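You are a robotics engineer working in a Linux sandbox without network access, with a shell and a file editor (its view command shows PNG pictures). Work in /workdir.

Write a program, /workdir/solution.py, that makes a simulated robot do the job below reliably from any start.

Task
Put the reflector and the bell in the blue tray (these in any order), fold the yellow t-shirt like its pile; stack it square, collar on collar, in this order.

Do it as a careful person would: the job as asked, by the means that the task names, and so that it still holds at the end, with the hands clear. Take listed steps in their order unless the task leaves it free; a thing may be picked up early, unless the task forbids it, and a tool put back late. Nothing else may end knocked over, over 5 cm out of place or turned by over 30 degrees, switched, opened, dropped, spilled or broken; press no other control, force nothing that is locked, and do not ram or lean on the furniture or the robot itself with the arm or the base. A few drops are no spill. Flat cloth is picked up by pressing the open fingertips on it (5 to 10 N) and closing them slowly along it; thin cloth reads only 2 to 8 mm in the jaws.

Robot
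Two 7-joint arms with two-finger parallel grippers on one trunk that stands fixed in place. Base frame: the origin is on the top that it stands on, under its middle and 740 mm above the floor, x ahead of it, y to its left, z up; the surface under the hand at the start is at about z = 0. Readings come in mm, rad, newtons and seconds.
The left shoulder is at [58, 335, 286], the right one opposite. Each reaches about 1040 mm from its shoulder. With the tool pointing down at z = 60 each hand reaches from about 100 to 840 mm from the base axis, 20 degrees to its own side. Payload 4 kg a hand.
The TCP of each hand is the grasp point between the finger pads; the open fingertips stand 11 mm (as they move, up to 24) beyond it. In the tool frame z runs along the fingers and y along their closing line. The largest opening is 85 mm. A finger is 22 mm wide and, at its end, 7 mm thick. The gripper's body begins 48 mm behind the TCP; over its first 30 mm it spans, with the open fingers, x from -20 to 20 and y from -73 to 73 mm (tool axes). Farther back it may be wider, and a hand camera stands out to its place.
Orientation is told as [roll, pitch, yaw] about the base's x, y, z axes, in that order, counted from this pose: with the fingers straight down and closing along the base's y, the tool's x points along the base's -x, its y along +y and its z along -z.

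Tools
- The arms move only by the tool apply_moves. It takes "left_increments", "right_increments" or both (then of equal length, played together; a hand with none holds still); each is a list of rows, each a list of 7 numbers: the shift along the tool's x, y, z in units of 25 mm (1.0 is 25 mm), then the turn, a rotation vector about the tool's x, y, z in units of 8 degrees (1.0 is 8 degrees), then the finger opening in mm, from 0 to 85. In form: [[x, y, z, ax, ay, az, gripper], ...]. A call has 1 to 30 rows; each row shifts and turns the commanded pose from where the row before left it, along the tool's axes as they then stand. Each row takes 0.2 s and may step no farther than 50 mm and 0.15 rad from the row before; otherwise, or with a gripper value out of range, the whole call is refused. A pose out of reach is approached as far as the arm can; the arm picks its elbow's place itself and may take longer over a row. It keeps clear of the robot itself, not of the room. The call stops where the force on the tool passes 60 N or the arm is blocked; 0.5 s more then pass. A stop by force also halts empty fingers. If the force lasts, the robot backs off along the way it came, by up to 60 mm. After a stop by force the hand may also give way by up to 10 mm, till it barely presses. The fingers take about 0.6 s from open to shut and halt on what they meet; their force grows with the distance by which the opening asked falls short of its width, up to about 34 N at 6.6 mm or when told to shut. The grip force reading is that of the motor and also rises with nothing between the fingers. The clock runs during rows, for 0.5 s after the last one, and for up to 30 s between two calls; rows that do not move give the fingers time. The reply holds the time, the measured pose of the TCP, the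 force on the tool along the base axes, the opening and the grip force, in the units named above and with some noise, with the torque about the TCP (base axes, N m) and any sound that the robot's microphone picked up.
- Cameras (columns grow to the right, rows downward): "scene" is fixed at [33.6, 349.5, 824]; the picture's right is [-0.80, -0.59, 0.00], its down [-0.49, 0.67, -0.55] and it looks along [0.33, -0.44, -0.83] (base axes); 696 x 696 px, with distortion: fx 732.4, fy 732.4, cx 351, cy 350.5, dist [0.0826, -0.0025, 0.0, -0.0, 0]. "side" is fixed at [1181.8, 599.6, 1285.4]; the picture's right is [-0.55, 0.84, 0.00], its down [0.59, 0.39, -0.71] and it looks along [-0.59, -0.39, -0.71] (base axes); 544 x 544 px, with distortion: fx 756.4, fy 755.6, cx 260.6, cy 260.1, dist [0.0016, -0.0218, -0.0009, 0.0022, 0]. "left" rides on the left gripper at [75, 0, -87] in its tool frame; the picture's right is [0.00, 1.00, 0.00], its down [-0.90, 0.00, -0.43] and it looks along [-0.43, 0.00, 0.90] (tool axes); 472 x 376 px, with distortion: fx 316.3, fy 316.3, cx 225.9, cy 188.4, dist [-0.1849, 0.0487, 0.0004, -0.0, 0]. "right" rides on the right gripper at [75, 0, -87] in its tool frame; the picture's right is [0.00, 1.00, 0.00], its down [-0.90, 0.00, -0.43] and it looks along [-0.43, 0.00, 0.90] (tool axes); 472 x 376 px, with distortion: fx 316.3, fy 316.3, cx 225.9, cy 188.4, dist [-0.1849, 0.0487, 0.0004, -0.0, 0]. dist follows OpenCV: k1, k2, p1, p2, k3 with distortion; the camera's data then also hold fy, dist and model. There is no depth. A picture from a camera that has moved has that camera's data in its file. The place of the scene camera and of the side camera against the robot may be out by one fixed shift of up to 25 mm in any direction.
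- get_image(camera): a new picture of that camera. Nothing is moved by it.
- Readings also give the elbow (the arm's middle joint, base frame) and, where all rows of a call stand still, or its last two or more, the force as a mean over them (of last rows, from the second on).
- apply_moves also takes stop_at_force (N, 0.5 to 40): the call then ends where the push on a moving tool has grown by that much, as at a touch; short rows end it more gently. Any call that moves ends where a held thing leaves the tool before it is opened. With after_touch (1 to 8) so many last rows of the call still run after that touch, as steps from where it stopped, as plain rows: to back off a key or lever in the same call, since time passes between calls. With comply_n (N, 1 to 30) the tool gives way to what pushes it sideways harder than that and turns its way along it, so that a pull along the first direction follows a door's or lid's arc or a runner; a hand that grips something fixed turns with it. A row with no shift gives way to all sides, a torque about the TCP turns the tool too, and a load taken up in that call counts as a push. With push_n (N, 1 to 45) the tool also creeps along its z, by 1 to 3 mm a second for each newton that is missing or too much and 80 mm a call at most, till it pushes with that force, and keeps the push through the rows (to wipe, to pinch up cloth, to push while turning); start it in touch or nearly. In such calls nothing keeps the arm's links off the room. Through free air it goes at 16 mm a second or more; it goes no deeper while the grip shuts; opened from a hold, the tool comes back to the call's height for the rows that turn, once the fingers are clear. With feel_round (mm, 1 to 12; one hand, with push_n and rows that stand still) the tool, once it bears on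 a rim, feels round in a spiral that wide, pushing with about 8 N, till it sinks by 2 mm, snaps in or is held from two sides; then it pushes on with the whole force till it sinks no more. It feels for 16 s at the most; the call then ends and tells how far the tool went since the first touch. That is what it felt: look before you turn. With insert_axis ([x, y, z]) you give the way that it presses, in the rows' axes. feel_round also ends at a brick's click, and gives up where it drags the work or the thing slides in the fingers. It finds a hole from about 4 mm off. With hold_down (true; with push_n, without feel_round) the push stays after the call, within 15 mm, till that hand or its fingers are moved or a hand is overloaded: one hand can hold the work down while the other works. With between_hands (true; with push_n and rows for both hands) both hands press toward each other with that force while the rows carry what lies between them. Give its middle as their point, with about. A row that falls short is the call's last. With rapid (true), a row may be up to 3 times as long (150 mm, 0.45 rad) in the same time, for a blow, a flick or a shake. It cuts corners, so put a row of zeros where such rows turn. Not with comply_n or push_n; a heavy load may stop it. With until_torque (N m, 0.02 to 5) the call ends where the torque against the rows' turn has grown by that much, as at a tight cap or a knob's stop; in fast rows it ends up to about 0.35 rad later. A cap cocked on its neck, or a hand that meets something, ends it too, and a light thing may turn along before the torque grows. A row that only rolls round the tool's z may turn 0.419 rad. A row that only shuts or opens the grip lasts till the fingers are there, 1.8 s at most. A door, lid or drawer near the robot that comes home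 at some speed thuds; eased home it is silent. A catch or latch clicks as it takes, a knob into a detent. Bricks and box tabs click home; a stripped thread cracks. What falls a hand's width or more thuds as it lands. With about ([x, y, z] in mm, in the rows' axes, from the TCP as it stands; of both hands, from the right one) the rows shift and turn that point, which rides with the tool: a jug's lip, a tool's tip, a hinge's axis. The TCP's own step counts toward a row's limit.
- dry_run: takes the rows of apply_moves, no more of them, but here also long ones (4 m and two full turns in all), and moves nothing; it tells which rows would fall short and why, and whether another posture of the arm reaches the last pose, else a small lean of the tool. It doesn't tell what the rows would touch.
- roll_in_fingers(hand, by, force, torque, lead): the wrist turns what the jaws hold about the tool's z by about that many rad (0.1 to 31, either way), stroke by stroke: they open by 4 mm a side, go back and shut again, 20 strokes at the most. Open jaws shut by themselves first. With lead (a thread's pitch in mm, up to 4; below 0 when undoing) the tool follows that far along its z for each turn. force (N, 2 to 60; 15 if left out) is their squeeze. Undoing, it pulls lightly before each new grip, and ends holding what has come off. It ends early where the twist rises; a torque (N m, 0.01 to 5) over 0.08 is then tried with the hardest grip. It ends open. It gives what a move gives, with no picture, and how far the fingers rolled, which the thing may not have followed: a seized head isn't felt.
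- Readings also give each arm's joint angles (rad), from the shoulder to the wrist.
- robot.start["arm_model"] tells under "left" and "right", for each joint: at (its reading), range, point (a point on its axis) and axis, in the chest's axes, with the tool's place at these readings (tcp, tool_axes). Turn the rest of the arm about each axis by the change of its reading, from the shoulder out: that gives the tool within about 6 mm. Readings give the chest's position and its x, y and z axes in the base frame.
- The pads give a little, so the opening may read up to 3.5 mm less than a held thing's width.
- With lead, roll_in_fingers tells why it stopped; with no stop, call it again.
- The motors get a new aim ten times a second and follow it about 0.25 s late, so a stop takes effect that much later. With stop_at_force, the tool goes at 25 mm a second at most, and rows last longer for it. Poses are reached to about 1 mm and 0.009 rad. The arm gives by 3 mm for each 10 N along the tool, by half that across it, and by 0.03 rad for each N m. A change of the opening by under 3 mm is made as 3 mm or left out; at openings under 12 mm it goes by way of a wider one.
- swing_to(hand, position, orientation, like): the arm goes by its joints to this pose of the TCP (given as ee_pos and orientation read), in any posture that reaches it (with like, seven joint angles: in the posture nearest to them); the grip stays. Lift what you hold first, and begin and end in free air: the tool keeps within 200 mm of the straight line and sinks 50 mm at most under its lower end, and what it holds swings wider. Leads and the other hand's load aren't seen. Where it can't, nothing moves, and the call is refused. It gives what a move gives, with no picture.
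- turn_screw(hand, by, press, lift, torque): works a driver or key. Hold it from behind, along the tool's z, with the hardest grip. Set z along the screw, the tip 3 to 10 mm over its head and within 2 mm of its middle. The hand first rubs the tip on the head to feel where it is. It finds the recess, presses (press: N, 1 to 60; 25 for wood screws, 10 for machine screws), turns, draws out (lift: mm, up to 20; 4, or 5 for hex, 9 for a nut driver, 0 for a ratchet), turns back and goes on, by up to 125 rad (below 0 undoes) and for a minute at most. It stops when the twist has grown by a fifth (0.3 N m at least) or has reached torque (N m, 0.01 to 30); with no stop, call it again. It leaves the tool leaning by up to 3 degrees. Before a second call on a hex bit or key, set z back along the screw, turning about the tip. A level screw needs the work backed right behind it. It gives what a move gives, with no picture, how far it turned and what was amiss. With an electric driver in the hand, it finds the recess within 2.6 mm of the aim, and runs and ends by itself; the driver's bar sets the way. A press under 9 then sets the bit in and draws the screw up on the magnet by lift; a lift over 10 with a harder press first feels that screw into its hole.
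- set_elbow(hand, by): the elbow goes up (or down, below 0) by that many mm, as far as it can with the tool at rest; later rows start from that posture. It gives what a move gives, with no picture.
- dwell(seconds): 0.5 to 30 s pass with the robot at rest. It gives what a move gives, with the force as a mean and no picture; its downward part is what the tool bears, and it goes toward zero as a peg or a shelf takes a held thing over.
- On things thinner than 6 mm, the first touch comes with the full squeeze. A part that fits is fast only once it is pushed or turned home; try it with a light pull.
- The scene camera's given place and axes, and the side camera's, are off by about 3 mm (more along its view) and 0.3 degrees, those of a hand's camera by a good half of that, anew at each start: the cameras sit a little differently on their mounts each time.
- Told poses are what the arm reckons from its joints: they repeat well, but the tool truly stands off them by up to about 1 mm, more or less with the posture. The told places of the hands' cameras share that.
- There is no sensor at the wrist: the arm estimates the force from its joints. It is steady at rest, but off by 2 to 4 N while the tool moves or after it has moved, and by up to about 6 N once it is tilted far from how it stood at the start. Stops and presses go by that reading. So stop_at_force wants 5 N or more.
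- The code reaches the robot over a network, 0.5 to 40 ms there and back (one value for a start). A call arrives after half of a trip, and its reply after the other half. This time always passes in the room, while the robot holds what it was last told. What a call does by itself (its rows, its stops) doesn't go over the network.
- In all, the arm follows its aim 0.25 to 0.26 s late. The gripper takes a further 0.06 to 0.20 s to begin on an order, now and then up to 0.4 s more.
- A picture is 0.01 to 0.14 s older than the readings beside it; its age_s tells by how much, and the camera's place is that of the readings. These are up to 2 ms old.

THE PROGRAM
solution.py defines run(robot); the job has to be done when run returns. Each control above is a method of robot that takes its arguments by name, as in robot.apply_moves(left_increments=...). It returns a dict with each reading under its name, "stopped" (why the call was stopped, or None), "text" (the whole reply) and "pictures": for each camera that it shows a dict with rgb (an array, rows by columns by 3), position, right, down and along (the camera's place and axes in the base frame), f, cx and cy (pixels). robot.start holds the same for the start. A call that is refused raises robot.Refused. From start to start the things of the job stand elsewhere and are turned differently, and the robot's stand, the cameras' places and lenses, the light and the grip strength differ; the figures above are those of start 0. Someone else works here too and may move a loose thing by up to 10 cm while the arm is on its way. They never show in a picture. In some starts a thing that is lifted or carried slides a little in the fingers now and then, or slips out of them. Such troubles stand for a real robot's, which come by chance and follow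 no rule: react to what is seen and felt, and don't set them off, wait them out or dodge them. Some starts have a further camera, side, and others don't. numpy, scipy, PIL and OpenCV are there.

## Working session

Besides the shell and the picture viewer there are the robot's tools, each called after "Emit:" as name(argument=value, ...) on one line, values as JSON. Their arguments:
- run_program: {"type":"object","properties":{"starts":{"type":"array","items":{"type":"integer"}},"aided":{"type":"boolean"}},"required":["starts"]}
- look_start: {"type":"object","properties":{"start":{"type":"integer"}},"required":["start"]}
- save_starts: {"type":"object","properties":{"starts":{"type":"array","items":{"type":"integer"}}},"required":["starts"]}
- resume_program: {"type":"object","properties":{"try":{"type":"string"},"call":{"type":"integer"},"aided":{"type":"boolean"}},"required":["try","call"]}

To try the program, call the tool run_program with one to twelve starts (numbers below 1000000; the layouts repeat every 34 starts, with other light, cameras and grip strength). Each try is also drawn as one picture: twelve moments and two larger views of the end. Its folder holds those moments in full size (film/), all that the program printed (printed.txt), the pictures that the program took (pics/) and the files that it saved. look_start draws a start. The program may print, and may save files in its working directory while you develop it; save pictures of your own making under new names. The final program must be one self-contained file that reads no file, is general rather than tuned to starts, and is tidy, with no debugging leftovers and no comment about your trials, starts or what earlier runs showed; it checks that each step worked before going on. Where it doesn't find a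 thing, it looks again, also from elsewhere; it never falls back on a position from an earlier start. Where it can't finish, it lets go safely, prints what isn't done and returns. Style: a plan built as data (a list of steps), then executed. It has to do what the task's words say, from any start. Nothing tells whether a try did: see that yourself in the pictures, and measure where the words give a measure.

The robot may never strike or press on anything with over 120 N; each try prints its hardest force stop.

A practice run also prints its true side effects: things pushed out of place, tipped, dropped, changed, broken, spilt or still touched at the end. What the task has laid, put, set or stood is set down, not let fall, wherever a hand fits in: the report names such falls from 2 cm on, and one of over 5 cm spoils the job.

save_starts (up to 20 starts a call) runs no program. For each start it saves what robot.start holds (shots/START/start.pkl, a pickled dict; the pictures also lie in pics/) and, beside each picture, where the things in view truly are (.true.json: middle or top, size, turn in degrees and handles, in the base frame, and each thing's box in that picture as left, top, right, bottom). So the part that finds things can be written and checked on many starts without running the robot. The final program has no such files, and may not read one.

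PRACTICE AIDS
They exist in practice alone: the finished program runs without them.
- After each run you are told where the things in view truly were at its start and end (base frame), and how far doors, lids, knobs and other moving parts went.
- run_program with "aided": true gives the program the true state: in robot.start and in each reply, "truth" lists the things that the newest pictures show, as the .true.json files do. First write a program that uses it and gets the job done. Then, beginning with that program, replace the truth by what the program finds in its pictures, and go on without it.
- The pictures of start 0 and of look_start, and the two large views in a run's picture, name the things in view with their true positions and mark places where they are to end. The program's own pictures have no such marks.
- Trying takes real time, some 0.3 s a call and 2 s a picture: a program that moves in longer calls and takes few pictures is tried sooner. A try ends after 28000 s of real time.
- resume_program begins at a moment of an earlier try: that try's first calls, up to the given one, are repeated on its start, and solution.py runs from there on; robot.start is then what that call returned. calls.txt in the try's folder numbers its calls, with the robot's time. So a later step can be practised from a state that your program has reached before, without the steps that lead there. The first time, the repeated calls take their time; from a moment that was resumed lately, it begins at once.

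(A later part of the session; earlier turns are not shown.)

```bash
cd /workdir && wc -l src/*.py dev/*.py && cat dev/build.sh && cat src/a_head.py src/b_arm.py
```

```text
    85 src/a_head.py
   207 src/b_arm.py
   172 src/c_move.py
   137 src/d_look.py
   156 src/e_find.py
   199 src/f_scene.py
   115 src/g_cloth.py
   167 src/h_fold.py
   221 src/i_steps.py
    40 dev/base0.py
    55 dev/base1.py
    15 dev/e1.py
    23 dev/e2.py
    43 dev/e3.py
    28 dev/e4.py
    14 dev/geo.py
    40 dev/hooks.py
    28 dev/lib.py
    29 dev/maps.py
    16 dev/marks.py
    37 dev/mock.py
    15 dev/mont.py
    11 dev/num.py
    17 dev/overview.py
    21 dev/rect.py
    13 dev/stages.py
    10 dev/t.py
     9 dev/t58.py
    20 dev/t_close.py
    15 dev/t_find.py
    17 dev/t_model.py
     9 dev/t_mosaic.py
    14 dev/util.py
   144 dev/x1.py
    10 dev/x2.py
    10 dev/x3.py
    14 dev/x4.py
  2176 total
#!/bin/bash
# usage: build.sh extra.py [src files glob]
cd /workdir; out=solution.py; : > $out
for f in ${SRC:-src/*.py} "$@"; do cat $f >> $out; printf '\n\n' >> $out; done
python3 - <<'P'
s=open('/workdir/solution.py').read().rstrip()+'\n'; open('/workdir/solution.py','w').write(s); compile(s,'solution.py','exec'); print(len(s.splitlines()),'lines')
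P
"""Put the reflector and the bell in the tray, fold the t-shirt and stack it on its pile.

Lengths are in mm and angles in rad, in the robot's base frame. A hand's pose is the array
(x, y, z, yaw, lean_x, lean_y): the place of the shut fingertips, the turn about the vertical,
and the angle by which the fingers point away from straight down, as a vector on the table.
"""
import itertools
from dataclasses import dataclass, field

import cv2
import numpy as np
from scipy import ndimage
from scipy.optimize import least_squares
from scipy.spatial.transform import Rotation

HANDS = ("left", "right")
SIDE = {"left": 1.0, "right": -1.0}
OTHER = {"left": "right", "right": "left"}


class Setback(Exception):
    """A step did not go as planned; the scene has to be looked at again."""


def unit(v):
    v = np.asarray(v, float)
    return v / np.maximum(np.linalg.norm(v, axis=-1, keepdims=True), 1e-9)


def heading(angle):
    return np.stack([np.cos(angle), np.sin(angle)], -1)


def bearing(v):
    v = np.asarray(v, float)
    return np.arctan2(v[..., 1], v[..., 0])


def across(v):
    """A vector on the table, turned left by a right angle."""
    v = np.asarray(v, float)
    return np.stack([-v[..., 1], v[..., 0]], -1)


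def turned(vectors, angle):
    return np.cos(angle)[..., None] * vectors + np.sin(angle)[..., None] * across(vectors)


def wrap(angle, period=2 * np.pi):
    return (angle + period / 2) % period - period / 2


def over(value):
    return np.maximum(value, 0.0)


def at_height(xy, z):
    return np.array([xy[0], xy[1], z], float)


@dataclass
class Box:
    """An upright box on the table: its length lies along the direction angle."""
    middle: np.ndarray
    angle: float
    length: float
    width: float
    height: float = 0.0

    def local(self, xy):
        d = np.asarray(xy, float)[..., :2] - self.middle
        axis = heading(self.angle)
        return np.stack([d @ axis, d @ across(axis)], -1)

    def point(self, along, aside=0.0):
        axis = heading(self.angle)
        return self.middle + np.multiply.outer(along, axis) + np.multiply.outer(aside, across(axis))

    def corners(self):
        return self.point(np.array([1, 1, -1, -1]) * self.length / 2, np.array([1, -1, -1, 1]) * self.width / 2)

    def distance(self, xy):
        """Distance from the outline; negative inside."""
        d = np.abs(self.local(xy)) - [self.length / 2, self.width / 2]
        return np.linalg.norm(over(d), axis=-1) + np.minimum(d.max(-1), 0)


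# ---------------------------------------------------------------- the arms' geometry

TOOL_DOWN = np.diag([-1.0, 1.0, -1.0])
UPPER_ARM, FOREARM, WRIST_TO_TCP, TCP_TO_TIP = 421.0, 314.0, 309.5, 24.0
SHOULDER = {hand: np.array([60.0, 330.0 * SIDE[hand], 286.0]) for hand in HANDS}
# Balls (x, y, z, radius) that cover a hand, in its tool frame; the first are the fingers.
HAND_BALLS = np.array([
    (0, 0, 0, 24), (0, 36, -45, 31), (0, -36, -45, 31), (0, 0, -95, 45), (-45, 0, -95, 32), (75, 0, -87, 27),
    (55, 22, -175, 34), (55, -22, -175, 34), (0, 0, -160, 44), (0, 0, -235, 50), (0, 0, -310, 58)], float)
ARM_RADII = np.concatenate([HAND_BALLS[:, 3], [52, 52, 52, 65, 60, 58, 58, 58]])
COLUMN_BALLS = {hand: np.array([(*SHOULDER[hand][:2], z, r) for z, r in
                                ((30, 50), (90, 50), (150, 54), (215, 64), (286, 72))]) for hand in HANDS}
UPPER_ARM_BALLS = {hand: np.array([(*SHOULDER[hand][:2], z, 65) for z in (370, 450)]) for hand in HANDS}
MAST_BALLS = np.array([(0, 0, 25, 55), (0, 0, 75, 58)] + [(-15, 0, z, 40) for z in range(130, 900, 60)], float)
# A hand's tilts: the pitch about its closing line, and then the roll about the level line across that.
TILTS = np.radians(list(itertools.product(np.arange(-52.5, 53, 7.5), np.arange(-45, 46, 15))))
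TOO_TIGHT = 30.0


@dataclass
class Limits:
    """The things that the hands keep clear of, and the poses (hand, pose) that an arm did not get to."""
    boxes: list = field(default_factory=list)
    missed: list = field(default_factory=list)


def tool_axes(pose):
    """The tool's axes, as the columns of a matrix, for any array of poses."""
    flat = np.reshape(pose, (-1, 6))
    zero = np.zeros(len(flat))
    lean = Rotation.from_rotvec(np.stack([flat[:, 5], -flat[:, 4], zero], -1)).as_matrix()
    yaw = Rotation.from_rotvec(np.stack([zero, zero, flat[:, 3]], -1)).as_matrix()
    return (lean @ yaw @ TOOL_DOWN).reshape(np.shape(pose)[:-1] + (3, 3))


def tcp_of(pose):
    return pose[..., :3] - TCP_TO_TIP * tool_axes(pose)[..., 2]


def easy_yaw(hand, xy):
    """The yaw that leaves the last joint in the middle of its range."""
    return bearing(np.asarray(xy)[..., :2] - SHOULDER[hand][:2]) + SIDE[hand] * np.pi


def yaw_and_lean(axes, rough_yaw=0.0):
    lean = unit(axes[:2, 2]) * np.arccos(np.clip(-axes[2, 2], -1, 1))
    upright = Rotation.from_rotvec([-lean[1], lean[0], 0]).as_matrix() @ axes
    return np.array([rough_yaw + wrap(bearing(-upright[:2, 0]) - rough_yaw), *lean])


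TILT_POSES = np.array([yaw_and_lean(Rotation.from_euler("yx", [-pitch, roll]).as_matrix() @ TOOL_DOWN)
                       for pitch, roll in TILTS])


def pose_from_reading(hand, reading):
    axes = Rotation.from_euler("xyz", reading[hand + "_orientation"]).as_matrix() @ TOOL_DOWN
    tip = np.array(reading[hand + "_ee_pos"]) + TCP_TO_TIP * axes[:, 2]
    rough_yaw = easy_yaw(hand, tip) - SIDE[hand] * reading[hand + "_joint angles"][6]
    return np.concatenate([tip, yaw_and_lean(axes, rough_yaw)])


def posture(hand, pose):
    """The arm with its elbow up: joint angles, shoulder-to-wrist distance and covering balls."""
    axes = tool_axes(pose)
    tool_x, tool_z = axes[..., 0], axes[..., 2]
    tcp = pose[..., :3] - TCP_TO_TIP * tool_z
    wrist = tcp - WRIST_TO_TCP * tool_z
    reach = wrist - SHOULDER[hand]
    span = np.linalg.norm(reach, axis=-1)
    held = np.clip(span, 200, UPPER_ARM + FOREARM - 1)
    swing = bearing(reach)
    out = np.concatenate([heading(swing), np.zeros(swing.shape + (1,))], -1)
    aside = np.cross([0.0, 0.0, 1.0], out)
    lift = (np.arctan2(np.hypot(reach[..., 0], reach[..., 1]), reach[..., 2])
            - np.arccos((UPPER_ARM ** 2 + held ** 2 - FOREARM ** 2) / (2 * UPPER_ARM * held)))
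    bend = np.arccos((held ** 2 - UPPER_ARM ** 2 - FOREARM ** 2) / (2 * UPPER_ARM * FOREARM))
    elbow = SHOULDER[hand] + UPPER_ARM * (np.sin(lift)[..., None] * out + np.cos(lift)[..., None] * [0, 0, 1.0])
    fore = unit(wrist - elbow)
    twist = np.arctan2((tool_z * aside).sum(-1), (tool_z * np.cross(aside, fore)).sum(-1))
    nod = np.arccos(np.clip((fore * tool_z).sum(-1), -1, 1))
    hinge = unit(np.cross(fore, tool_z))
    rough = pose[..., 3] - swing - SIDE[hand] * np.pi
    exact = np.arctan2((tool_x * hinge).sum(-1), (tool_x * np.cross(tool_z, hinge)).sum(-1))
    roll = rough + wrap(exact - rough)
    joints = np.stack([-SIDE[hand] * swing, lift, 0 * lift, bend, twist, nod, -SIDE[hand] * roll], -1)
    links = ([wrist + k * (elbow - wrist) for k in (0.25, 0.5, 0.75, 1.0)]
             + [elbow + k * (SHOULDER[hand] - elbow) for k in (0.2, 0.4, 0.6, 0.8)])
    balls = np.concatenate([tcp[..., None, :] + np.swapaxes(axes @ HAND_BALLS[:, :3].T, -1, -2),
                            np.stack(links, -2)], -2)
    return joints, span, balls


def gap(balls, radii, others, other_radii):
    """The least distance between two sets of balls."""
    a, b = balls.astype(np.float32), others.astype(np.float32)
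    squared = (a * a).sum(-1)[..., :, None] + (b * b).sum(-1)[..., None, :] - 2 * a @ np.swapaxes(b, -1, -2)
    return (np.sqrt(over(squared)) - (radii[:, None] + other_radii).astype(np.float32)).min((-1, -2))


def crowding(clearance, wanted):
    return (over(wanted - clearance) / wanted) ** 2 * 10 + over(-clearance) * 4


def strain(hand, pose, limits):
    """How near poses come to joint limits, singular postures and fixed things; also the arm's balls."""
    joints, span, balls = posture(hand, pose)
    lift, twist, nod, roll = joints[..., 1], joints[..., 4], joints[..., 5], joints[..., 6]
    cost = 10 * ((over(275 - span) / 18) ** 2 + (over(span - 690) / 20) ** 2 + (over(0.2 - lift) / 0.1) ** 2
                 + (over(0.55 - nod) / 0.12) ** 2 + (over(nod - 1.75) / 0.12) ** 2
                 + (over(np.abs(twist) - 0.8) / 0.3) ** 2 + (over(np.abs(roll) - 2.3) / 0.25) ** 2)
    fixed = np.concatenate([MAST_BALLS, COLUMN_BALLS[OTHER[hand]], UPPER_ARM_BALLS[OTHER[hand]]])
    own, count = COLUMN_BALLS[hand], len(HAND_BALLS)
    cost += crowding(gap(balls, ARM_RADII, fixed[:, :3], fixed[:, 3]), 20)
    cost += crowding(gap(balls[..., :count, :], ARM_RADII[:count], own[:, :3], own[:, 3]), 20)
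    body, radii = balls[..., 1:count, :], ARM_RADII[1:count]
    room = body[..., 2] - radii
    for missed in (missed for owner, missed in limits.missed if owner == hand):
        cost += 20 * over(1 - np.linalg.norm((pose - missed) / [200, 200, 250, 0.7, 0.4, 0.4], axis=-1))
    for box in limits.boxes:
        room = np.minimum(room, np.hypot(over(box.distance(body)), over(body[..., 2] - box.height)) - radii)
    return cost + crowding(room.min(-1), 10), balls


@dataclass
class Track:
    """Where one hand's fingertips go, and what is asked of the hand's orientation on the way."""
    points: np.ndarray
    closing: float              # the wished direction of the closing line at the first point
    insist: float               # how much that direction matters
    steady: float               # how much it matters that the pitch stays as it is, so that nothing is twisted
    turns: np.ndarray = 0.0     # the hand's turn since the first point
    leans: np.ndarray = 0.0     # the wished lean
    level: int = 1              # at so many first points both fingertips have to be equally high


class Choices:
    """All orientations that a hand could take along a track, with their own cost."""

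    def __init__(self, hand, track, limits):
        easy = easy_yaw(hand, track.points[0])
        yaws = easy + wrap(track.closing + np.pi / 2 - easy, np.pi / 12) + np.arange(-10, 11) * np.pi / 12
        first = track.insist * np.sin(yaws + np.pi / 2 - track.closing) ** 2 + 0.15 * (yaws - easy) ** 2
        self.first, yaws = first[first < TOO_TIGHT], yaws[first < TOO_TIGHT]
        self.steady, self.tilts, self.poses, self.costs, self.balls = track.steady, [], [], [], []
        turns = np.broadcast_to(track.turns, len(track.points))
        leans = np.broadcast_to(track.leans, (len(track.points), 2))
        for k, (point, turn, wished) in enumerate(zip(track.points, turns, leans)):
            allowed = (k >= track.level) | (TILTS[:, 1] == 0)
            yaw = (yaws + turn)[:, None]
            poses = np.zeros((len(yaws), allowed.sum(), 6))
            poses[..., :3], poses[..., 3] = point, yaw + TILT_POSES[allowed, 0]
            poses[..., 4:] = turned(TILT_POSES[allowed, 1:], yaw)
            cost, balls = strain(hand, poses, limits)
            weight = 9.0 if k < track.level or wished.any() else 2.0
            self.tilts.append(TILTS[allowed])
            self.poses.append(poses)
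            self.costs.append(cost + weight * ((poses[..., 4:] - wished) ** 2).sum(-1))
            self.balls.append(balls)

    def best(self, other=None):
        """The cheapest smooth choice beside the other arm's balls: poses, balls, own cost, crowding."""
        total, links, meeting = self.first[:, None], [], []
        for k, tilts in enumerate(self.tilts):
            meeting.append(0 * self.costs[k] if other is None
                           else crowding(gap(self.balls[k], ARM_RADII, other[k], ARM_RADII), 35))
            if k:
                change = tilts[:, None] - self.tilts[k - 1]
                options = total[:, None, :] + self.steady * np.abs(change[..., 0]) + 4.0 * change[..., 1] ** 2
                links.append(options.argmin(-1))
                total = options.min(-1)
            total = total + self.costs[k] + meeting[k]
        yaw, tilt = np.unravel_index(total.argmin(), total.shape)
        cost, chosen = total[yaw, tilt], [tilt]
        for link in reversed(links):
            chosen.insert(0, link[yaw, chosen[0]])
        met = sum(m[yaw, t] for m, t in zip(meeting, chosen))
        return (np.array([p[yaw, t] for p, t in zip(self.poses, chosen)]),
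                [b[yaw, t] for b, t in zip(self.balls, chosen)], cost - met, met)


def orient(tracks, limits):
    """Poses for the hands along their tracks, and the cost per point."""
    choices = {hand: Choices(hand, track, limits) for hand, track in tracks.items()}
    count = len(next(iter(tracks.values())).points)
    if len(tracks) == 1:
        (hand, choice), = choices.items()
        poses, _, cost, _ = choice.best()
        return {hand: poses}, cost / count
    results = []
    for hand in HANDS:
        picked = {hand: choices[hand].best()}
        for _ in range(3):
            hand = OTHER[hand]
            picked[hand] = choices[hand].best(picked[OTHER[hand]][1])
        results.append(({h: picked[h][0] for h in HANDS},
                        (sum(picked[h][2] for h in HANDS) + picked[hand][3]) / count))
    return min(results, key=lambda result: result[1])


def worst_strain(paths, limits):
    """The highest strain of both arms along paths of equal length, between their points too."""
    fine = {hand: np.concatenate([p[:1]] + [np.linspace(a, b, 4)[1:] for a, b in zip(p, p[1:])])
            for hand, p in paths.items()}
    cost, balls = zip(*(strain(hand, fine[hand], limits) for hand in HANDS))
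    return float((np.maximum(*cost) + crowding(gap(balls[0], ARM_RADII, balls[1], ARM_RADII), 35)).max())
```

```bash
cd /workdir && cat src/c_move.py src/d_look.py
```

```text
# ---------------------------------------------------------------- moving the arms

ROW_SHIFT, ROW_TURN, ROWS_PER_CALL = 46.0, 0.135, 30
OPEN, CLEAR_HEIGHT = 85.0, 150.0


def raised(pose, height):
    return pose + [0, 0, height, 0, 0, 0]


def in_free_air(pose):
    return raised(pose, over(CLEAR_HEIGHT - pose[2]))


def to_polar(hand, pose):
    """A pose as seen from the shoulder: bearing, radius, height, yaw off the easy one, lean out and aside."""
    out = pose[:2] - SHOULDER[hand][:2]
    angle = bearing(out)
    return np.array([angle, np.linalg.norm(out), pose[2], pose[3] - easy_yaw(hand, pose), *turned(pose[4:], -angle)])


def from_polar(hand, polar):
    polar = np.asarray(polar, float)
    angle = polar[..., 0]
    return np.concatenate([SHOULDER[hand][:2] + polar[..., 1:2] * heading(angle), polar[..., 2:3],
                           (angle + SIDE[hand] * np.pi + polar[..., 3])[..., None],
                           turned(polar[..., 4:], angle)], -1)


def route(hand, start, goal, height):
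    """Poses that lead up from start, round the shoulder and down to goal."""
    ends = [to_polar(hand, pose) for pose in (start, goal)]
    if np.linalg.norm(goal[:2] - start[:2]) > 30 or np.abs(goal[3:] - start[3:]).max() > 0.2:
        for end in ends:
            end[2] = max(end[2], height)
    return np.concatenate([[start], from_polar(hand, np.linspace(*ends, 4)), [goal]])


class Arms:
    """Both arms: the poses they were sent to, and the moves from there."""

    def __init__(self, robot):
        self.robot = robot
        self.limits = Limits()
        self.grip = {hand: OPEN for hand in HANDS}
        self.rows = {hand: [] for hand in HANDS}
        self.busy = set()
        self.reading = robot.start
        self.pose = self.measured()

    def measured(self):
        return {hand: pose_from_reading(hand, self.reading) for hand in HANDS}

    def width(self, hand):
        return self.reading[hand + "_gripper_width"]

    def call(self, control, **arguments):
        try:
            self.reading = getattr(self.robot, control)(**arguments)
        except self.robot.Refused as refusal:
            self.pose = self.measured()
            raise Setback(f"{control} was refused: {refusal}")

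    def add(self, poses=None, grips=None, step=ROW_SHIFT, rows=1):
        """Append rows that lead straight to the poses; the openings hold from the first of them."""
        poses, grips = poses or {}, grips or {}
        for hand, pose in poses.items():
            shift = np.linalg.norm(tcp_of(pose) - tcp_of(self.pose[hand]))
            turn = np.linalg.norm(pose[3:] - self.pose[hand][3:])
            rows = max(rows, int(np.ceil(shift / step)), int(np.ceil(turn / ROW_TURN)))
        if not rows:
            return
        self.grip.update(grips)
        self.busy.update(poses, grips)
        for hand in HANDS:
            way = np.linspace(self.pose[hand], poses.get(hand, self.pose[hand]), rows + 1)
            axes = tool_axes(way)
            back = np.swapaxes(axes[:-1], 1, 2)
            shifts = (back @ np.diff(tcp_of(way), axis=0)[..., None])[..., 0] / 25
            turns = np.degrees(Rotation.from_matrix(back @ axes[1:]).as_rotvec()) / 8
            self.rows[hand] += np.column_stack([shifts, turns, np.full(rows, self.grip[hand])]).tolist()
            self.pose[hand] = way[-1]

    def play(self, exact=True, **options):
        """Run the rows collected so far; tells whether the hands arrived, as they have to if exact is set."""
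        rows, busy = self.rows, self.busy or set(HANDS)
        self.rows, self.busy = {hand: [] for hand in HANDS}, set()
        stopped = None
        for first in range(0, len(rows["left"]), ROWS_PER_CALL):
            part = {hand: rows[hand][first:first + ROWS_PER_CALL] for hand in busy}
            self.call("apply_moves", **{hand + "_increments": part[hand] for hand in busy}, **options)
            stopped = self.reading["stopped"]
            if stopped or "out of reach" in self.reading["text"]:
                break
        measured = self.measured()
        arrived = not stopped and all(np.linalg.norm(tcp_of(measured[hand]) - tcp_of(self.pose[hand])) < 12
                                      for hand in busy)
        if options or not arrived:
            self.pose.update({hand: measured[hand] for hand in busy})
        if exact and not arrived:
            raise Setback(f"the move ended early: {stopped or 'out of reach'}")
        return arrived

    def follow(self, paths, step=ROW_SHIFT):
        for poses in zip(*paths.values()):
            moved = {hand: pose for hand, pose in zip(paths, poses) if np.abs(pose - self.pose[hand]).max() > 1e-6}
            self.add(moved, step=step, rows=0)

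    def swing(self, hand, pose):
        """Go to a pose by the joints, in the posture with the elbow up."""
        turn = Rotation.from_matrix(tool_axes(pose) @ TOOL_DOWN).as_euler("xyz")
        self.call("swing_to", hand=hand, position=tcp_of(pose).tolist(), orientation=turn.tolist(),
                  like=posture(hand, pose)[0].tolist())
        self.pose[hand] = self.measured()[hand]

    def aside(self, hand, others, sight=None):
        """A resting pose that is clear of the other hand's poses and of the balls in sight."""
        polar = np.array([(SIDE[hand] * angle, radius, z, 0, 0, 0) for angle in np.radians(np.arange(-20, 91, 15))
                          for radius in (350, 480) for z in (240, 380)])
        poses = np.concatenate([[self.pose[hand]], from_polar(hand, polar)])
        cost, balls = strain(hand, poses, self.limits)
        other = posture(OTHER[hand], np.reshape(others, (-1, 6)))[2]
        cost += crowding(gap(balls[:, None], ARM_RADII, other[None], ARM_RADII).min(1), 90)
        if sight is not None:
            cost += crowding(gap(balls, ARM_RADII, sight, np.full(len(sight), 25.0)), 20)
        cost += np.linalg.norm(poses[:, :3] - self.pose[hand][:3], axis=1) / 300 + over(CLEAR_HEIGHT - poses[:, 2])
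        return poses[cost.argmin()]

    def free_way(self, goals):
        """The easiest paths through free air to the goals; None if there are none."""
        orders = [[goals]]
        for first in HANDS:
            second = OTHER[first]
            out_of_the_way = self.aside(second, route(first, self.pose[first], goals[first], CLEAR_HEIGHT))
            orders.append([{first: goals[first]}, {second: goals[second]}])
            orders.append([{second: out_of_the_way}, {first: goals[first]}, {second: goals[second]}])
        options = []
        for order, height in itertools.product(orders, (CLEAR_HEIGHT, 300.0)):
            at, legs = dict(self.pose), []
            for leg in order:
                legs.append({hand: route(hand, at[hand], leg.get(hand, at[hand]), height) for hand in HANDS})
                at.update(leg)
            paths = {hand: np.concatenate([leg[hand] for leg in legs]) for hand in HANDS}
            options.append((worst_strain(paths, self.limits) + 2 * len(order) + height / 150, paths))
        cost, paths = min(options, key=lambda option: option[0])
        now = worst_strain({hand: self.pose[hand][None] for hand in HANDS}, self.limits)
        return paths if cost < 4 * TOO_TIGHT + now else None

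    def go_home(self):
        """Lift both hands and bring each arm before its shoulder, with its elbow up."""
        self.pose = self.measured()
        self.add({hand: in_free_air(self.pose[hand]) for hand in HANDS})
        self.play(exact=False)
        for hand in sorted(HANDS, key=lambda hand: -SIDE[hand] * self.pose[hand][1]):
            self.swing(hand, from_polar(hand, [0, 400, 330, 0, 0, 0]))

    def travel(self, goals, grips):
        """Go through free air to the goals, setting the openings on the way; if that fails, by way of home."""
        goals = {**self.pose, **goals}
        for second_try in (False, True):
            if second_try:
                self.go_home()
            paths = self.free_way(goals)
            if paths:
                self.follow({hand: path[:2] for hand, path in paths.items()})
                self.grip.update(grips)
                self.follow({hand: path[2:] for hand, path in paths.items()})
                self.add(grips=grips)
                if self.play(exact=False):
                    return
        self.limits.missed += [(hand, goals[hand]) for hand in grips]
        raise Setback("there is no free way for the arms")
# ---------------------------------------------------------------- looking

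CAMERA_PLACE = np.array([75.0, 0.0, -87.0])
CAMERA_AXES = np.array([[0.0, 1.0, 0.0], [-0.90, 0.0, -0.43], [-0.43, 0.0, 0.90]]).T


class Sheet:
    """A map of square cells on the table; rows grow with x and columns with y."""

    def __init__(self, low, high, cell):
        self.low, self.cell = np.asarray(low, float), cell
        self.shape = tuple(np.ceil((np.asarray(high) - self.low) / cell).astype(int))
        self.xy = self.place(np.stack(np.indices(self.shape), -1))

    @classmethod
    def around(cls, middle, reach, cell):
        return cls(np.asarray(middle) - reach, np.asarray(middle) + reach, cell)

    def place(self, cells):
        return self.low + self.cell * np.asarray(cells)

    def read(self, image, xy, outside=0.0):
        cells = np.moveaxis((np.asarray(xy)[..., :2] - self.low) / self.cell, -1, 0)
        flat = ndimage.map_coordinates(image, cells.reshape(2, -1), output=np.float32, order=1, cval=outside)
        return flat.reshape(cells.shape[1:])


def behind_fingers(x, y):
    """Which places of a hand camera's picture (in focal lengths from its middle) the open fingers hide."""
    return (y > 0.115) & (np.abs(x) > 0.305 + 0.35 * over(y - 0.27))


class View:
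    """One picture of a hand's camera, with the parts that show the robot itself masked."""

    def __init__(self, picture, balls):
        self.rgb = np.asarray(picture["rgb"])
        self.position = np.asarray(picture["position"], float)
        self.axes = np.array([picture[key] for key in ("right", "down", "along")], float).T
        self.focal = np.array([picture["f"], picture.get("fy", picture["f"])])
        self.middle = np.array([picture["cx"], picture["cy"]])
        self.dist = picture.get("dist", [0.0] * 5)
        rows, columns = np.indices(self.rgb.shape[:2])
        hidden = behind_fingers((columns - self.middle[0]) / self.focal[0], (rows - self.middle[1]) / self.focal[1])
        hidden = hidden.astype(np.uint8)
        for *centre, radius in balls:
            sight = centre - self.position
            first = unit(np.cross(sight, self.axes[:, 0]))
            ring = heading(np.linspace(0, 2 * np.pi, 16)) @ np.array([first, unit(np.cross(sight, first))])
            outline = self.pixels(centre + 1.1 * radius * ring)
            outline = outline[outline[:, 0] > -999]
            if len(outline) > 2:
                cv2.fillConvexPoly(hidden, cv2.convexHull(outline.astype(np.int32)), 1)
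        self.free = 1 - hidden
        self.free[[0, -1]] = self.free[:, [0, -1]] = 0

    def pixels(self, points):
        local = (points - self.position) @ self.axes
        x, y = (local[..., k] / np.maximum(local[..., 2], 1.0) for k in (0, 1))
        k1, k2, p1, p2, k3 = self.dist
        r = np.minimum(x * x + y * y, 3.0)
        gain = 1 + r * (k1 + r * (k2 + r * k3))
        bent = np.stack([x * gain + 2 * p1 * x * y + p2 * (r + 2 * x * x),
                         y * gain + 2 * p2 * x * y + p1 * (r + 2 * y * y)], -1)
        return np.where((r < 3.0)[..., None], bent * self.focal + self.middle, -1000.0)

    def top(self, sheet, z):
        """The picture laid onto the level plane at height z, and where it shows that plane."""
        where = self.pixels(np.dstack([sheet.xy, np.full(sheet.shape, z)])).astype(np.float32)
        return (cv2.remap(self.rgb, where, None, cv2.INTER_CUBIC),
                cv2.remap(self.free, where, None, cv2.INTER_NEAREST) > 0)


class Mosaic:
    """Several pictures as one: each place is taken from the one that sees it most steeply."""

    def __init__(self, views):
        self.views = views

    def top(self, sheet, z):
        image, best = np.zeros(sheet.shape + (3,), np.uint8), np.zeros(sheet.shape)
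        for view in self.views:
            rgb, seen = view.top(sheet, z)
            steepness = seen / (1 + np.linalg.norm(sheet.xy - view.position[:2], axis=-1))
            image[steepness > best] = rgb[steepness > best]
            best = np.maximum(best, steepness)
        return image, best > 0


def viewpoint(arms, points, hands=HANDS, nearest=230.0, avoid=()):
    """The hand and the pose from which the points are all seen, as near and as steeply as may be."""
    aim = points.mean(0)
    offsets = np.arange(-270, 271, 54)
    grid = np.array(list(itertools.product(offsets, offsets, (150, 210, 280, 350, 420, 490),
                                           np.radians(np.arange(-90, 91, 30)), np.radians([-12, 0, 12, 25, 38]))))
    best = []
    for hand in hands:
        tips = np.column_stack([aim[:2] + grid[:, :2], grid[:, 2]])
        yaws = easy_yaw(hand, tips) + grid[:, 3]
        poses = np.column_stack([tips, yaws, -grid[:, 4:] * heading(yaws)])
        axes = tool_axes(poses)
        cameras = tips + axes @ (CAMERA_PLACE - [0, 0, TCP_TO_TIP])
        local = (points[None] - cameras[:, None]) @ axes @ CAMERA_AXES
        x, y = (local[..., k] / np.maximum(local[..., 2], 1.0) for k in (0, 1))
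        hidden = (np.abs(x) > 0.72) | (np.abs(y) > 0.58) | behind_fingers(x, y)
        sight = aim - cameras
        distance = np.linalg.norm(sight, axis=1)
        cost = (40 * hidden.mean(1) + np.abs(distance - nearest) / 80 + 10 * (1 - (sight[:, 2] / distance) ** 2)
                + np.abs(poses[:, 3] - arms.pose[hand][3]) * 0.25
                + np.linalg.norm(tips - arms.pose[hand][:3], axis=1) / 700)
        for view in avoid:
            cost += over(120 - np.linalg.norm(cameras - view.position, axis=1)) / 20
        reachable = np.linalg.norm(tips - (WRIST_TO_TCP + TCP_TO_TIP) * axes[..., 2] - SHOULDER[hand], axis=1) < 700
        few = np.argsort(cost + 100 * ~reachable)[:600]
        cost = cost[few] + strain(hand, poses[few], arms.limits)[0]
        best.append((cost.min(), hand, poses[few[cost.argmin()]], cameras[few[cost.argmin()]]))
    return min(best, key=lambda choice: choice[0])[1:]


def snap(arms, hand):
    fixed = np.concatenate([MAST_BALLS, *COLUMN_BALLS.values()])
    other = np.column_stack([posture(OTHER[hand], arms.pose[OTHER[hand]])[2], ARM_RADII])
    return View(arms.robot.get_image(camera=hand)["pictures"][hand], np.concatenate([fixed, other]))


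def look_at(arms, points, **wishes):
    """Take a picture that shows the points, with the other arm out of the way."""
    hand, pose, camera = viewpoint(arms, points, **wishes)
    sight = np.linspace(points, np.tile(camera, (len(points), 1)), 8).reshape(-1, 3)
    arms.travel({hand: pose, OTHER[hand]: arms.aside(OTHER[hand], pose, sight)}, {hand: OPEN})
    return snap(arms, hand)


def disc(middle, radius, z=0.0):
    """Points that stand for a round patch."""
    ring = np.asarray(middle)[:2] + radius * heading(np.arange(12) * np.pi / 6)
    return np.column_stack([ring, np.full(12, z)])
```

```bash
cd /workdir && cat src/e_find.py src/f_scene.py
```

```text
# ---------------------------------------------------------------- finding things

TRAY_SIZE, PILE_SIZE = (170.0, 130.0, 35.0), (229.0, 189.0, 42.0)
REFLECTOR_SIZE, BELL_SIZE = (60.0, 36.0, 24.0), (56.0, 43.0, 35.0)
# Half the outline of a folded shirt, as (toward the collar, aside) from its middle.
FOLDED_HALF = [(-109, 0), (-109, 76), (-100, 84), (0, 88), (86, 90), (99, 64), (111, 50), (103, 25), (101, 0)]


class Colours:
    """Which cells of a picture have which colour, told by ratios so that the brightness does not matter."""

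    def __init__(self, rgb, seen):
        red, green, blue = np.moveaxis(np.log(cv2.GaussianBlur(rgb.astype(np.float32), (0, 0), 0.8) + 6), -1, 0)
        self.seen, self.light, self.warmth = seen, (red + green) / 2, red - blue
        yellowness = 2 * green - red - blue
        brown = seen & (self.warmth > 0.35) & (self.warmth < 1.1) & (np.abs(yellowness) < 0.25)
        self.table_warmth, plain = np.median([self.warmth[brown], yellowness[brown]], 1) if brown.any() else (0.65, 0)
        self.table = brown & (self.warmth > self.table_warmth - 0.25)
        self.yellow = seen & (yellowness > plain + 0.27) & (self.warmth > 0.6)
        self.blue = seen & (green - blue < -0.14) & (self.warmth < -0.2)
        self.red = seen & (red - green > 0.9)


def smoothed(mask, cells):
    return cv2.GaussianBlur(mask.astype(np.float32), (0, 0), cells) > 0.5


def blobs(mask, sheet, least):
    """The connected parts of a mask with at least that area, holes filled, the largest first."""
    labels, count = ndimage.label(mask)
    areas = np.bincount(labels.ravel(), minlength=count + 1)[1:] * sheet.cell ** 2
    return [ndimage.binary_fill_holes(labels == k + 1) for k in np.argsort(-areas) if areas[k] >= least]


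def enclosing_box(xy, height=0.0):
    middle, size, degrees = cv2.minAreaRect(np.asarray(xy, np.float32))
    angle = np.radians(degrees + (90 if size[1] > size[0] else 0))
    return Box(np.array(middle), angle, max(size), min(size), height)


def signed_distance(mask, sheet):
    """For each cell the distance from the mask's edge; negative inside."""
    inside, outside = (cv2.distanceTransform(m.astype(np.uint8), cv2.DIST_L2, 5) for m in (mask, ~mask))
    return (outside - inside + mask - 0.5) * sheet.cell


def mirrored(half):
    half = np.array(half, float)
    return np.concatenate([half, half[::-1] * [1, -1]])


def evenly(line, spacing):
    """Points at even distances along a line."""
    way = np.concatenate([[0], np.cumsum(np.linalg.norm(np.diff(line, axis=0), axis=1))])
    steps = np.linspace(0, way[-1], max(int(way[-1] / spacing), 2), endpoint=False)
    return np.stack([np.interp(steps, way, line[:, k]) for k in (0, 1)], -1)


def fit_outline(sheet, mask, outline, guess):
    """The place and angle (x, y, angle) at which an outline lies best on a mask's edge, and its misfits."""
    distance = signed_distance(mask, sheet)

    def misfit(place):
        return sheet.read(distance, place[:2] + turned(outline, place[2] / 100), 50.0)

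    start = np.array([guess[0], guess[1], guess[2] * 100])
    best = least_squares(lambda step: misfit(start + step - 1), np.ones(3), loss="cauchy", f_scale=5.0, diff_step=0.2)
    place = start + best.x - 1
    return place * [1, 1, 0.01], misfit(place)


def print_mask(colours, cloth, sheet):
    """The cells of a cloth that bear the grey print."""
    inner = signed_distance(cloth, sheet) < -12
    if not (inner & colours.seen).any():
        return inner
    return inner & colours.seen & (colours.warmth < 0.78 * np.median(colours.warmth[inner & colours.seen]))


def find_tray(view, sheet, allowed=True):
    colours = Colours(*view.top(sheet, TRAY_SIZE[2]))
    for blob in blobs(colours.blue & allowed, sheet, 6000):
        box = enclosing_box(sheet.xy[blob], TRAY_SIZE[2])
        if abs(box.length - TRAY_SIZE[0]) < 22 and abs(box.width - TRAY_SIZE[1]) < 22:
            return Box(box.middle, box.angle, *TRAY_SIZE)


def find_reflector(view, sheet, allowed=True):
    colours = Colours(*view.top(sheet, 20.0))
    for blob in blobs(colours.red & allowed, sheet, 450):
        box = enclosing_box(sheet.xy[blob], REFLECTOR_SIZE[2])
        if 45 < box.length < 80 and 14 < box.width < 55 and colours.seen[box.distance(sheet.xy) < 4].all():
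            return box


def find_bell(view, sheet, allowed=True):
    """The bell is a grey disc with a sharp edge all round; its angle is that of its dark lever."""
    colours = Colours(*view.top(sheet, 16.0))
    radius = BELL_SIZE[1] / 2
    steps = np.arange(-int(36 / sheet.cell), int(36 / sheet.cell) + 1) * sheet.cell
    inner = np.hypot(*np.meshgrid(steps, steps)) < radius - 2
    grey = cv2.filter2D(over(1 - np.abs(colours.warmth - 0.1) / 0.6), -1, inner / inner.sum())
    whole = cv2.blur(colours.seen.astype(np.float32), inner.shape, borderType=cv2.BORDER_CONSTANT) > 0.9
    places = sheet.xy[(grey > 0.5) & whole & allowed]
    if not len(places):
        return None
    angles = np.radians(np.arange(0, 360, 5))
    inside, outside = (places[:, None] + (radius + step) * heading(angles[::3]) for step in (-4, 4))
    edge = sum(np.abs(sheet.read(layer, inside) - sheet.read(layer, outside)) * weight
               for layer, weight in ((colours.warmth, 1.0), (colours.light, 0.4)))
    score = np.sort(edge, axis=1)[:, :16].mean(1)
    if score.max() < 0.2:
        return None
    middle = places[score > 0.95 * score.max()]
    middle = middle[np.linalg.norm(middle - places[score.argmax()], axis=1) < 10].mean(0)
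    spokes = middle + np.multiply.outer([radius + 4, radius + 7], heading(angles))
    shade = sheet.read(colours.light + over(colours.warmth) + colours.blue, spokes).mean(0)
    shade = ndimage.gaussian_filter1d(shade, 1.2, mode="wrap") - ndimage.median_filter(shade, 15, mode="wrap")
    return Box(middle, angles[shade.argmin()], *BELL_SIZE)


def find_pile(view, sheet, allowed=True):
    """The pile has the outline of a folded shirt and a print; its angle points to the collar."""
    colours = Colours(*view.top(sheet, PILE_SIZE[2] - 8))
    parts = blobs(colours.yellow & allowed, sheet, 20000)
    if not parts:
        return None
    cloth = np.any(parts, axis=0)
    printed, depth = print_mask(colours, cloth, sheet), -signed_distance(cloth, sheet)
    peaks, count = ndimage.label((depth > 60) & (depth > ndimage.maximum_filter(depth, int(90 / sheet.cell)) - 6))
    outline, fits = evenly(mirrored(FOLDED_HALF), 8), []
    for peak, angle in itertools.product(range(1, count + 1), np.radians(np.arange(0, 360, 45))):
        place, misfit = fit_outline(sheet, cloth, outline, [*sheet.xy[peaks == peak].mean(0), angle])
        box = Box(place[:2], place[2], *PILE_SIZE)
        along = box.local(sheet.xy[printed & (box.distance(sheet.xy) < -15)])[:, 0]
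        chest_print = ((along < 0).sum() - (along > 15).sum()) * sheet.cell ** 2
        fits.append((np.minimum(np.abs(misfit), 15).mean() - np.clip(chest_print / 400, -3, 3), box))
    misfit, box = min(fits, key=lambda fit: fit[0], default=(np.inf, None))
    return box if misfit < 4.5 else None


def table_map(views, sheet):
    """The table as a box, boxes for the foreign things on it, and the cells that have been seen."""
    table, foreign, seen = (np.zeros(sheet.shape) for _ in range(3))
    for view in views:
        colours = Colours(*view.top(sheet, 0.0))
        table += colours.table
        known = (colours.yellow | colours.blue | colours.red).astype(np.uint8)
        foreign += colours.seen & ~colours.table & ~cv2.dilate(known, np.ones((21, 21))).astype(bool)
        seen += colours.seen
    parts = blobs(smoothed(table > seen / 2, 2.0), sheet, 50000)
    if not parts:
        raise Setback("the table is not in sight")
    box = enclosing_box(sheet.xy[parts[0]])
    things = blobs(smoothed((foreign == seen) & (seen > 0), 2.0) & (box.distance(sheet.xy) < -15), sheet, 4000)
    return box, [enclosing_box(sheet.xy[thing], 110.0) for thing in things], seen > 0
# ---------------------------------------------------------------- the scene and the small things

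FINDERS = {"tray": (find_tray, 120.0), "pile": (find_pile, 165.0),
           "reflector": (find_reflector, 70.0), "bell": (find_bell, 70.0)}
# The overview: for each picture the hands' (bearing outward in degrees, radius, lean outward in degrees).
OVERVIEW = [{"left": (50, 400, 10), "right": (50, 400, 10)}, {"left": (0, 430, 20), "right": (0, 430, 20)},
            {"left": (-45, 450, 0)}]
CARRY_HEIGHT, TRAY_FLOOR, TRAY_SLOTS = 50.0, 4.0, (38.0, -38.0)


def resting_on(pose):
    """The pose in which a leaning fingertip's lower edge is where the middle of the tip was."""
    return pose + [*(6 * pose[4:]), 7 * np.sin(np.linalg.norm(pose[4:])), 0, 0, 0]


class Scene:
    """The arms and all that has been seen on the table."""

    def __init__(self, robot):
        self.arms = Arms(robot)
        self.sheet = Sheet((-250, -1150), (1050, 1150), 3.5)
        self.views, self.fixed, self.things = [], [], {}
        self.table = self.seen = self.shirt = self.place = self.frame = self.cloth = None
        self.held = []

    def note(self, name, box):
        self.things[name] = box
        self.arms.limits.boxes = self.fixed + [box for name, box in self.things.items() if name in ("tray", "pile")]

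    def map_table(self):
        self.table, self.fixed, self.seen = table_map(self.views, self.sheet)
        rear = -np.sign(across(heading(self.table.angle))[0]) * (self.table.width / 2 + 500)
        self.fixed.append(Box(self.table.point(0.0, rear), self.table.angle, 4000.0, 1000.0, 2000.0))

    def spot(self, name, views, sheet):
        allowed = self.table.distance(sheet.xy) < (-22 if name == "bell" else 10)
        return next(filter(None, (FINDERS[name][0](view, sheet, allowed) for view in views)), None)

    def places_to_search(self, near):
        """Patches that cover the table within reach: first those not seen yet, then those near a place."""
        places = self.sheet.xy[::70, ::70].reshape(-1, 2)
        reach = np.min([np.linalg.norm(places - SHOULDER[hand][:2], axis=1) for hand in HANDS], 0)
        places = places[(self.table.distance(places) < 60) & (places[:, 0] > 100) & (reach < 850)]
        if near is not None:
            return places[np.argsort(np.linalg.norm(places - near, axis=1))]
        return places[np.argsort(self.sheet.read(cv2.blur(self.seen.astype(np.float32), (70, 70)), places))]

    def locate(self, name, hands=HANDS):
        """Measure a thing from close by; search the table if it is not where it was last seen."""
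        radius, guess = FINDERS[name][1], self.things.get(name)
        places, views = iter(self.places_to_search(guess and guess.middle)), []
        for _ in range(16):
            if guess is None:
                place = next(places, None)
                if place is None:
                    break
                self.views.append(look_at(self.arms, disc(place, 230), avoid=views))
                self.map_table()
                guess = self.spot(name, self.views[-1:], self.sheet)
                continue
            views.append(look_at(self.arms, disc(guess.middle, radius), hands=hands, avoid=views))
            box = self.spot(name, views[-1:], Sheet.around(guess.middle, radius + 130, 1.5))
            if box and np.linalg.norm(box.middle - guess.middle) < 30:
                self.note(name, box)
                return box
            guess = box
        raise Setback(f"the {name} was not found")


def survey(scene):
    """Bring the arms into their working posture and get an overview of the table."""
    arms = scene.arms
    arms.go_home()
    scene.views = []
    for stands in OVERVIEW:
        arms.travel({hand: from_polar(hand, [SIDE[hand] * np.radians(angle), radius, 450, 0, np.radians(lean), 0])
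                     for hand, (angle, radius, lean) in stands.items()}, dict.fromkeys(HANDS, OPEN))
        scene.views += [snap(arms, hand) for hand in stands]
    scene.map_table()
    for name in FINDERS:
        box = scene.spot(name, [Mosaic(scene.views), *scene.views], scene.sheet)
        if box:
            scene.note(name, box)
    scene.locate("pile")
    scene.shirt = spot_shirt(scene, Mosaic(scene.views))


def spot_shirt(scene, view):
    """The box round the largest yellow cloth beside the pile."""
    xy = scene.sheet.xy
    loose = (scene.things["pile"].distance(xy) > 25) & (scene.table.distance(xy) < 30)
    parts = blobs(Colours(*view.top(scene.sheet, 20.0)).yellow & loose, scene.sheet, 9000)
    return enclosing_box(xy[parts[0]], 110.0) if parts else None


def finger_room(middle, closing, opening, boxes):
    """The least distance from the two opened fingers to the boxes."""
    frame = Box(np.asarray(middle)[:2], closing, 0, 0)
    aside, along = np.meshgrid([-11, 0, 11], np.outer([1, -1], opening / 2 + np.array([0, 14])))
    return min((box.distance(frame.point(along, aside)).min() for box in boxes), default=np.inf)


def plan_pick(scene, name):
    """The hand, its opening and its poses (take, lift, carry, set down) for putting a thing in the tray."""
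    thing, tray = scene.things[name], scene.things["tray"]
    heap = [scene.shirt] if scene.shirt else []
    others = [box for other, box in scene.things.items() if other != name] + heap
    slot = max((tray.point(along) for along in TRAY_SLOTS),
               key=lambda slot: min([box.distance(slot) for box in others if box is not tray] + [60]))
    grips = ([(90, thing.width), (0, thing.length)] if name == "reflector"
             else [(degrees, thing.width) for degrees in (90, 70, 110, 50, 130)])
    points = np.array([at_height(thing.middle, 3), at_height(thing.middle, CARRY_HEIGHT),
                       at_height(slot, CARRY_HEIGHT), at_height(slot, 3 + TRAY_FLOOR)])
    limits, options = Limits(scene.fixed + heap + [scene.things["pile"]], scene.arms.limits.missed), []
    for (rank, (degrees, width)), hand, flip in itertools.product(enumerate(grips), HANDS, (False, True)):
        closing, opening = thing.angle + np.radians(degrees), min(width + 28, OPEN)
        turn = wrap(tray.angle + np.pi / 2 - closing, np.pi)
        turn -= flip * np.sign(turn) * np.pi
        track = Track(points, closing, 400, 1e4, turn * np.array([0, 0, 1, 1]), level=len(points))
        poses, cost = orient({hand: track}, limits)
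        cost += over(width - 45) / 5 + rank + abs(turn)
        cost += 3 * over(6 - finger_room(thing.middle, closing, opening, others))
        options.append((cost, hand, opening, width, np.array([resting_on(pose) for pose in poses[hand]])))
    cost, *choice = min(options, key=lambda option: option[0])
    if cost > 3 * TOO_TIGHT:
        raise Setback(f"the {name} is out of reach")
    return choice


def lower(arms, hand, pose, force):
    """Go down to a pose or until something is touched; tells how far above the pose the hand ended."""
    arms.add({hand: pose})
    arms.play(exact=False, stop_at_force=force)
    return arms.pose[hand][2] - pose[2]


def in_tray(scene, name):
    thing = scene.things.get(name)
    return thing is not None and scene.things["tray"].distance(thing.middle) < -15


def put_in_tray(scene, name):
    arms = scene.arms
    scene.locate("tray")
    scene.locate(name)
    if in_tray(scene, name):
        return
    hand, opening, width, (take, lift, carry, put) = plan_pick(scene, name)
    above = raised(take, 85)
    arms.travel({hand: above, OTHER[hand]: arms.aside(OTHER[hand], [above, take, carry])}, {hand: OPEN})
    view = snap(arms, hand)
    now = scene.spot(name, [view], Sheet.around(take[:2], 150, 1.5))
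    slant = np.linalg.norm(view.position[:2] - take[:2]) / view.position[2]
    if now and np.linalg.norm(now.middle - scene.things[name].middle) > 9 + 16 * slant:
        scene.note(name, now)
        raise Setback(f"the {name} has moved")
    arms.add({hand: lift}, {hand: opening})
    arms.play()
    if lower(arms, hand, take, 10) > 6:
        raise Setback(f"the fingers came down on something beside the {name}")
    arms.add(grips={hand: 0.0})
    arms.add(grips={hand: 0.0})
    arms.play()
    held = arms.width(hand)
    if abs(held - width) > 12:
        raise Setback(f"the {name} is not in the fingers")
    arms.add({hand: lift}, step=25)
    arms.add({hand: carry}, step=30)
    arms.play()
    if abs(arms.width(hand) - held) > 8:
        raise Setback(f"the {name} slipped out")
    if lower(arms, hand, raised(put, -4), 7) > 26:
        arms.add({hand: carry})
        arms.add({hand: lift}, step=30)
        arms.play()
        lower(arms, hand, raised(take, -4), 7)
        raise Setback(f"the way into the tray was not free for the {name}")
    scene.note(name, Box(put[:2], 0.0, *BELL_SIZE))
    arms.add(grips={hand: min(held + 14, OPEN)}, rows=2)
    arms.add({hand: raised(put, 80)}, step=25)
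    arms.play()
    scene.locate("tray")
    scene.locate(name)
    if not in_tray(scene, name):
        raise Setback(f"the {name} is not in the tray")


def let_go(arms):
    """Set down whatever the hands hold, right where they are, and lift them clear."""
    arms.pose = arms.measured()
    holding = [hand for hand in HANDS if arms.grip[hand] < 1 and arms.width(hand) > 1]
    if holding:
        arms.add({hand: raised(arms.pose[hand], min(60 - arms.pose[hand][2], 0)) for hand in holding}, step=25)
        arms.play(exact=False, stop_at_force=8)
        for hand in holding:
            lower(arms, hand, resting_on(raised(arms.pose[hand], 4 - arms.pose[hand][2])), 7)
    arms.add(grips={hand: min(arms.width(hand) + 24, OPEN) for hand in HANDS if arms.grip[hand] < 30}, rows=2)
    arms.add({hand: raised(arms.pose[hand], over(110 - arms.pose[hand][2])) for hand in HANDS}, step=25)
    arms.play()
```

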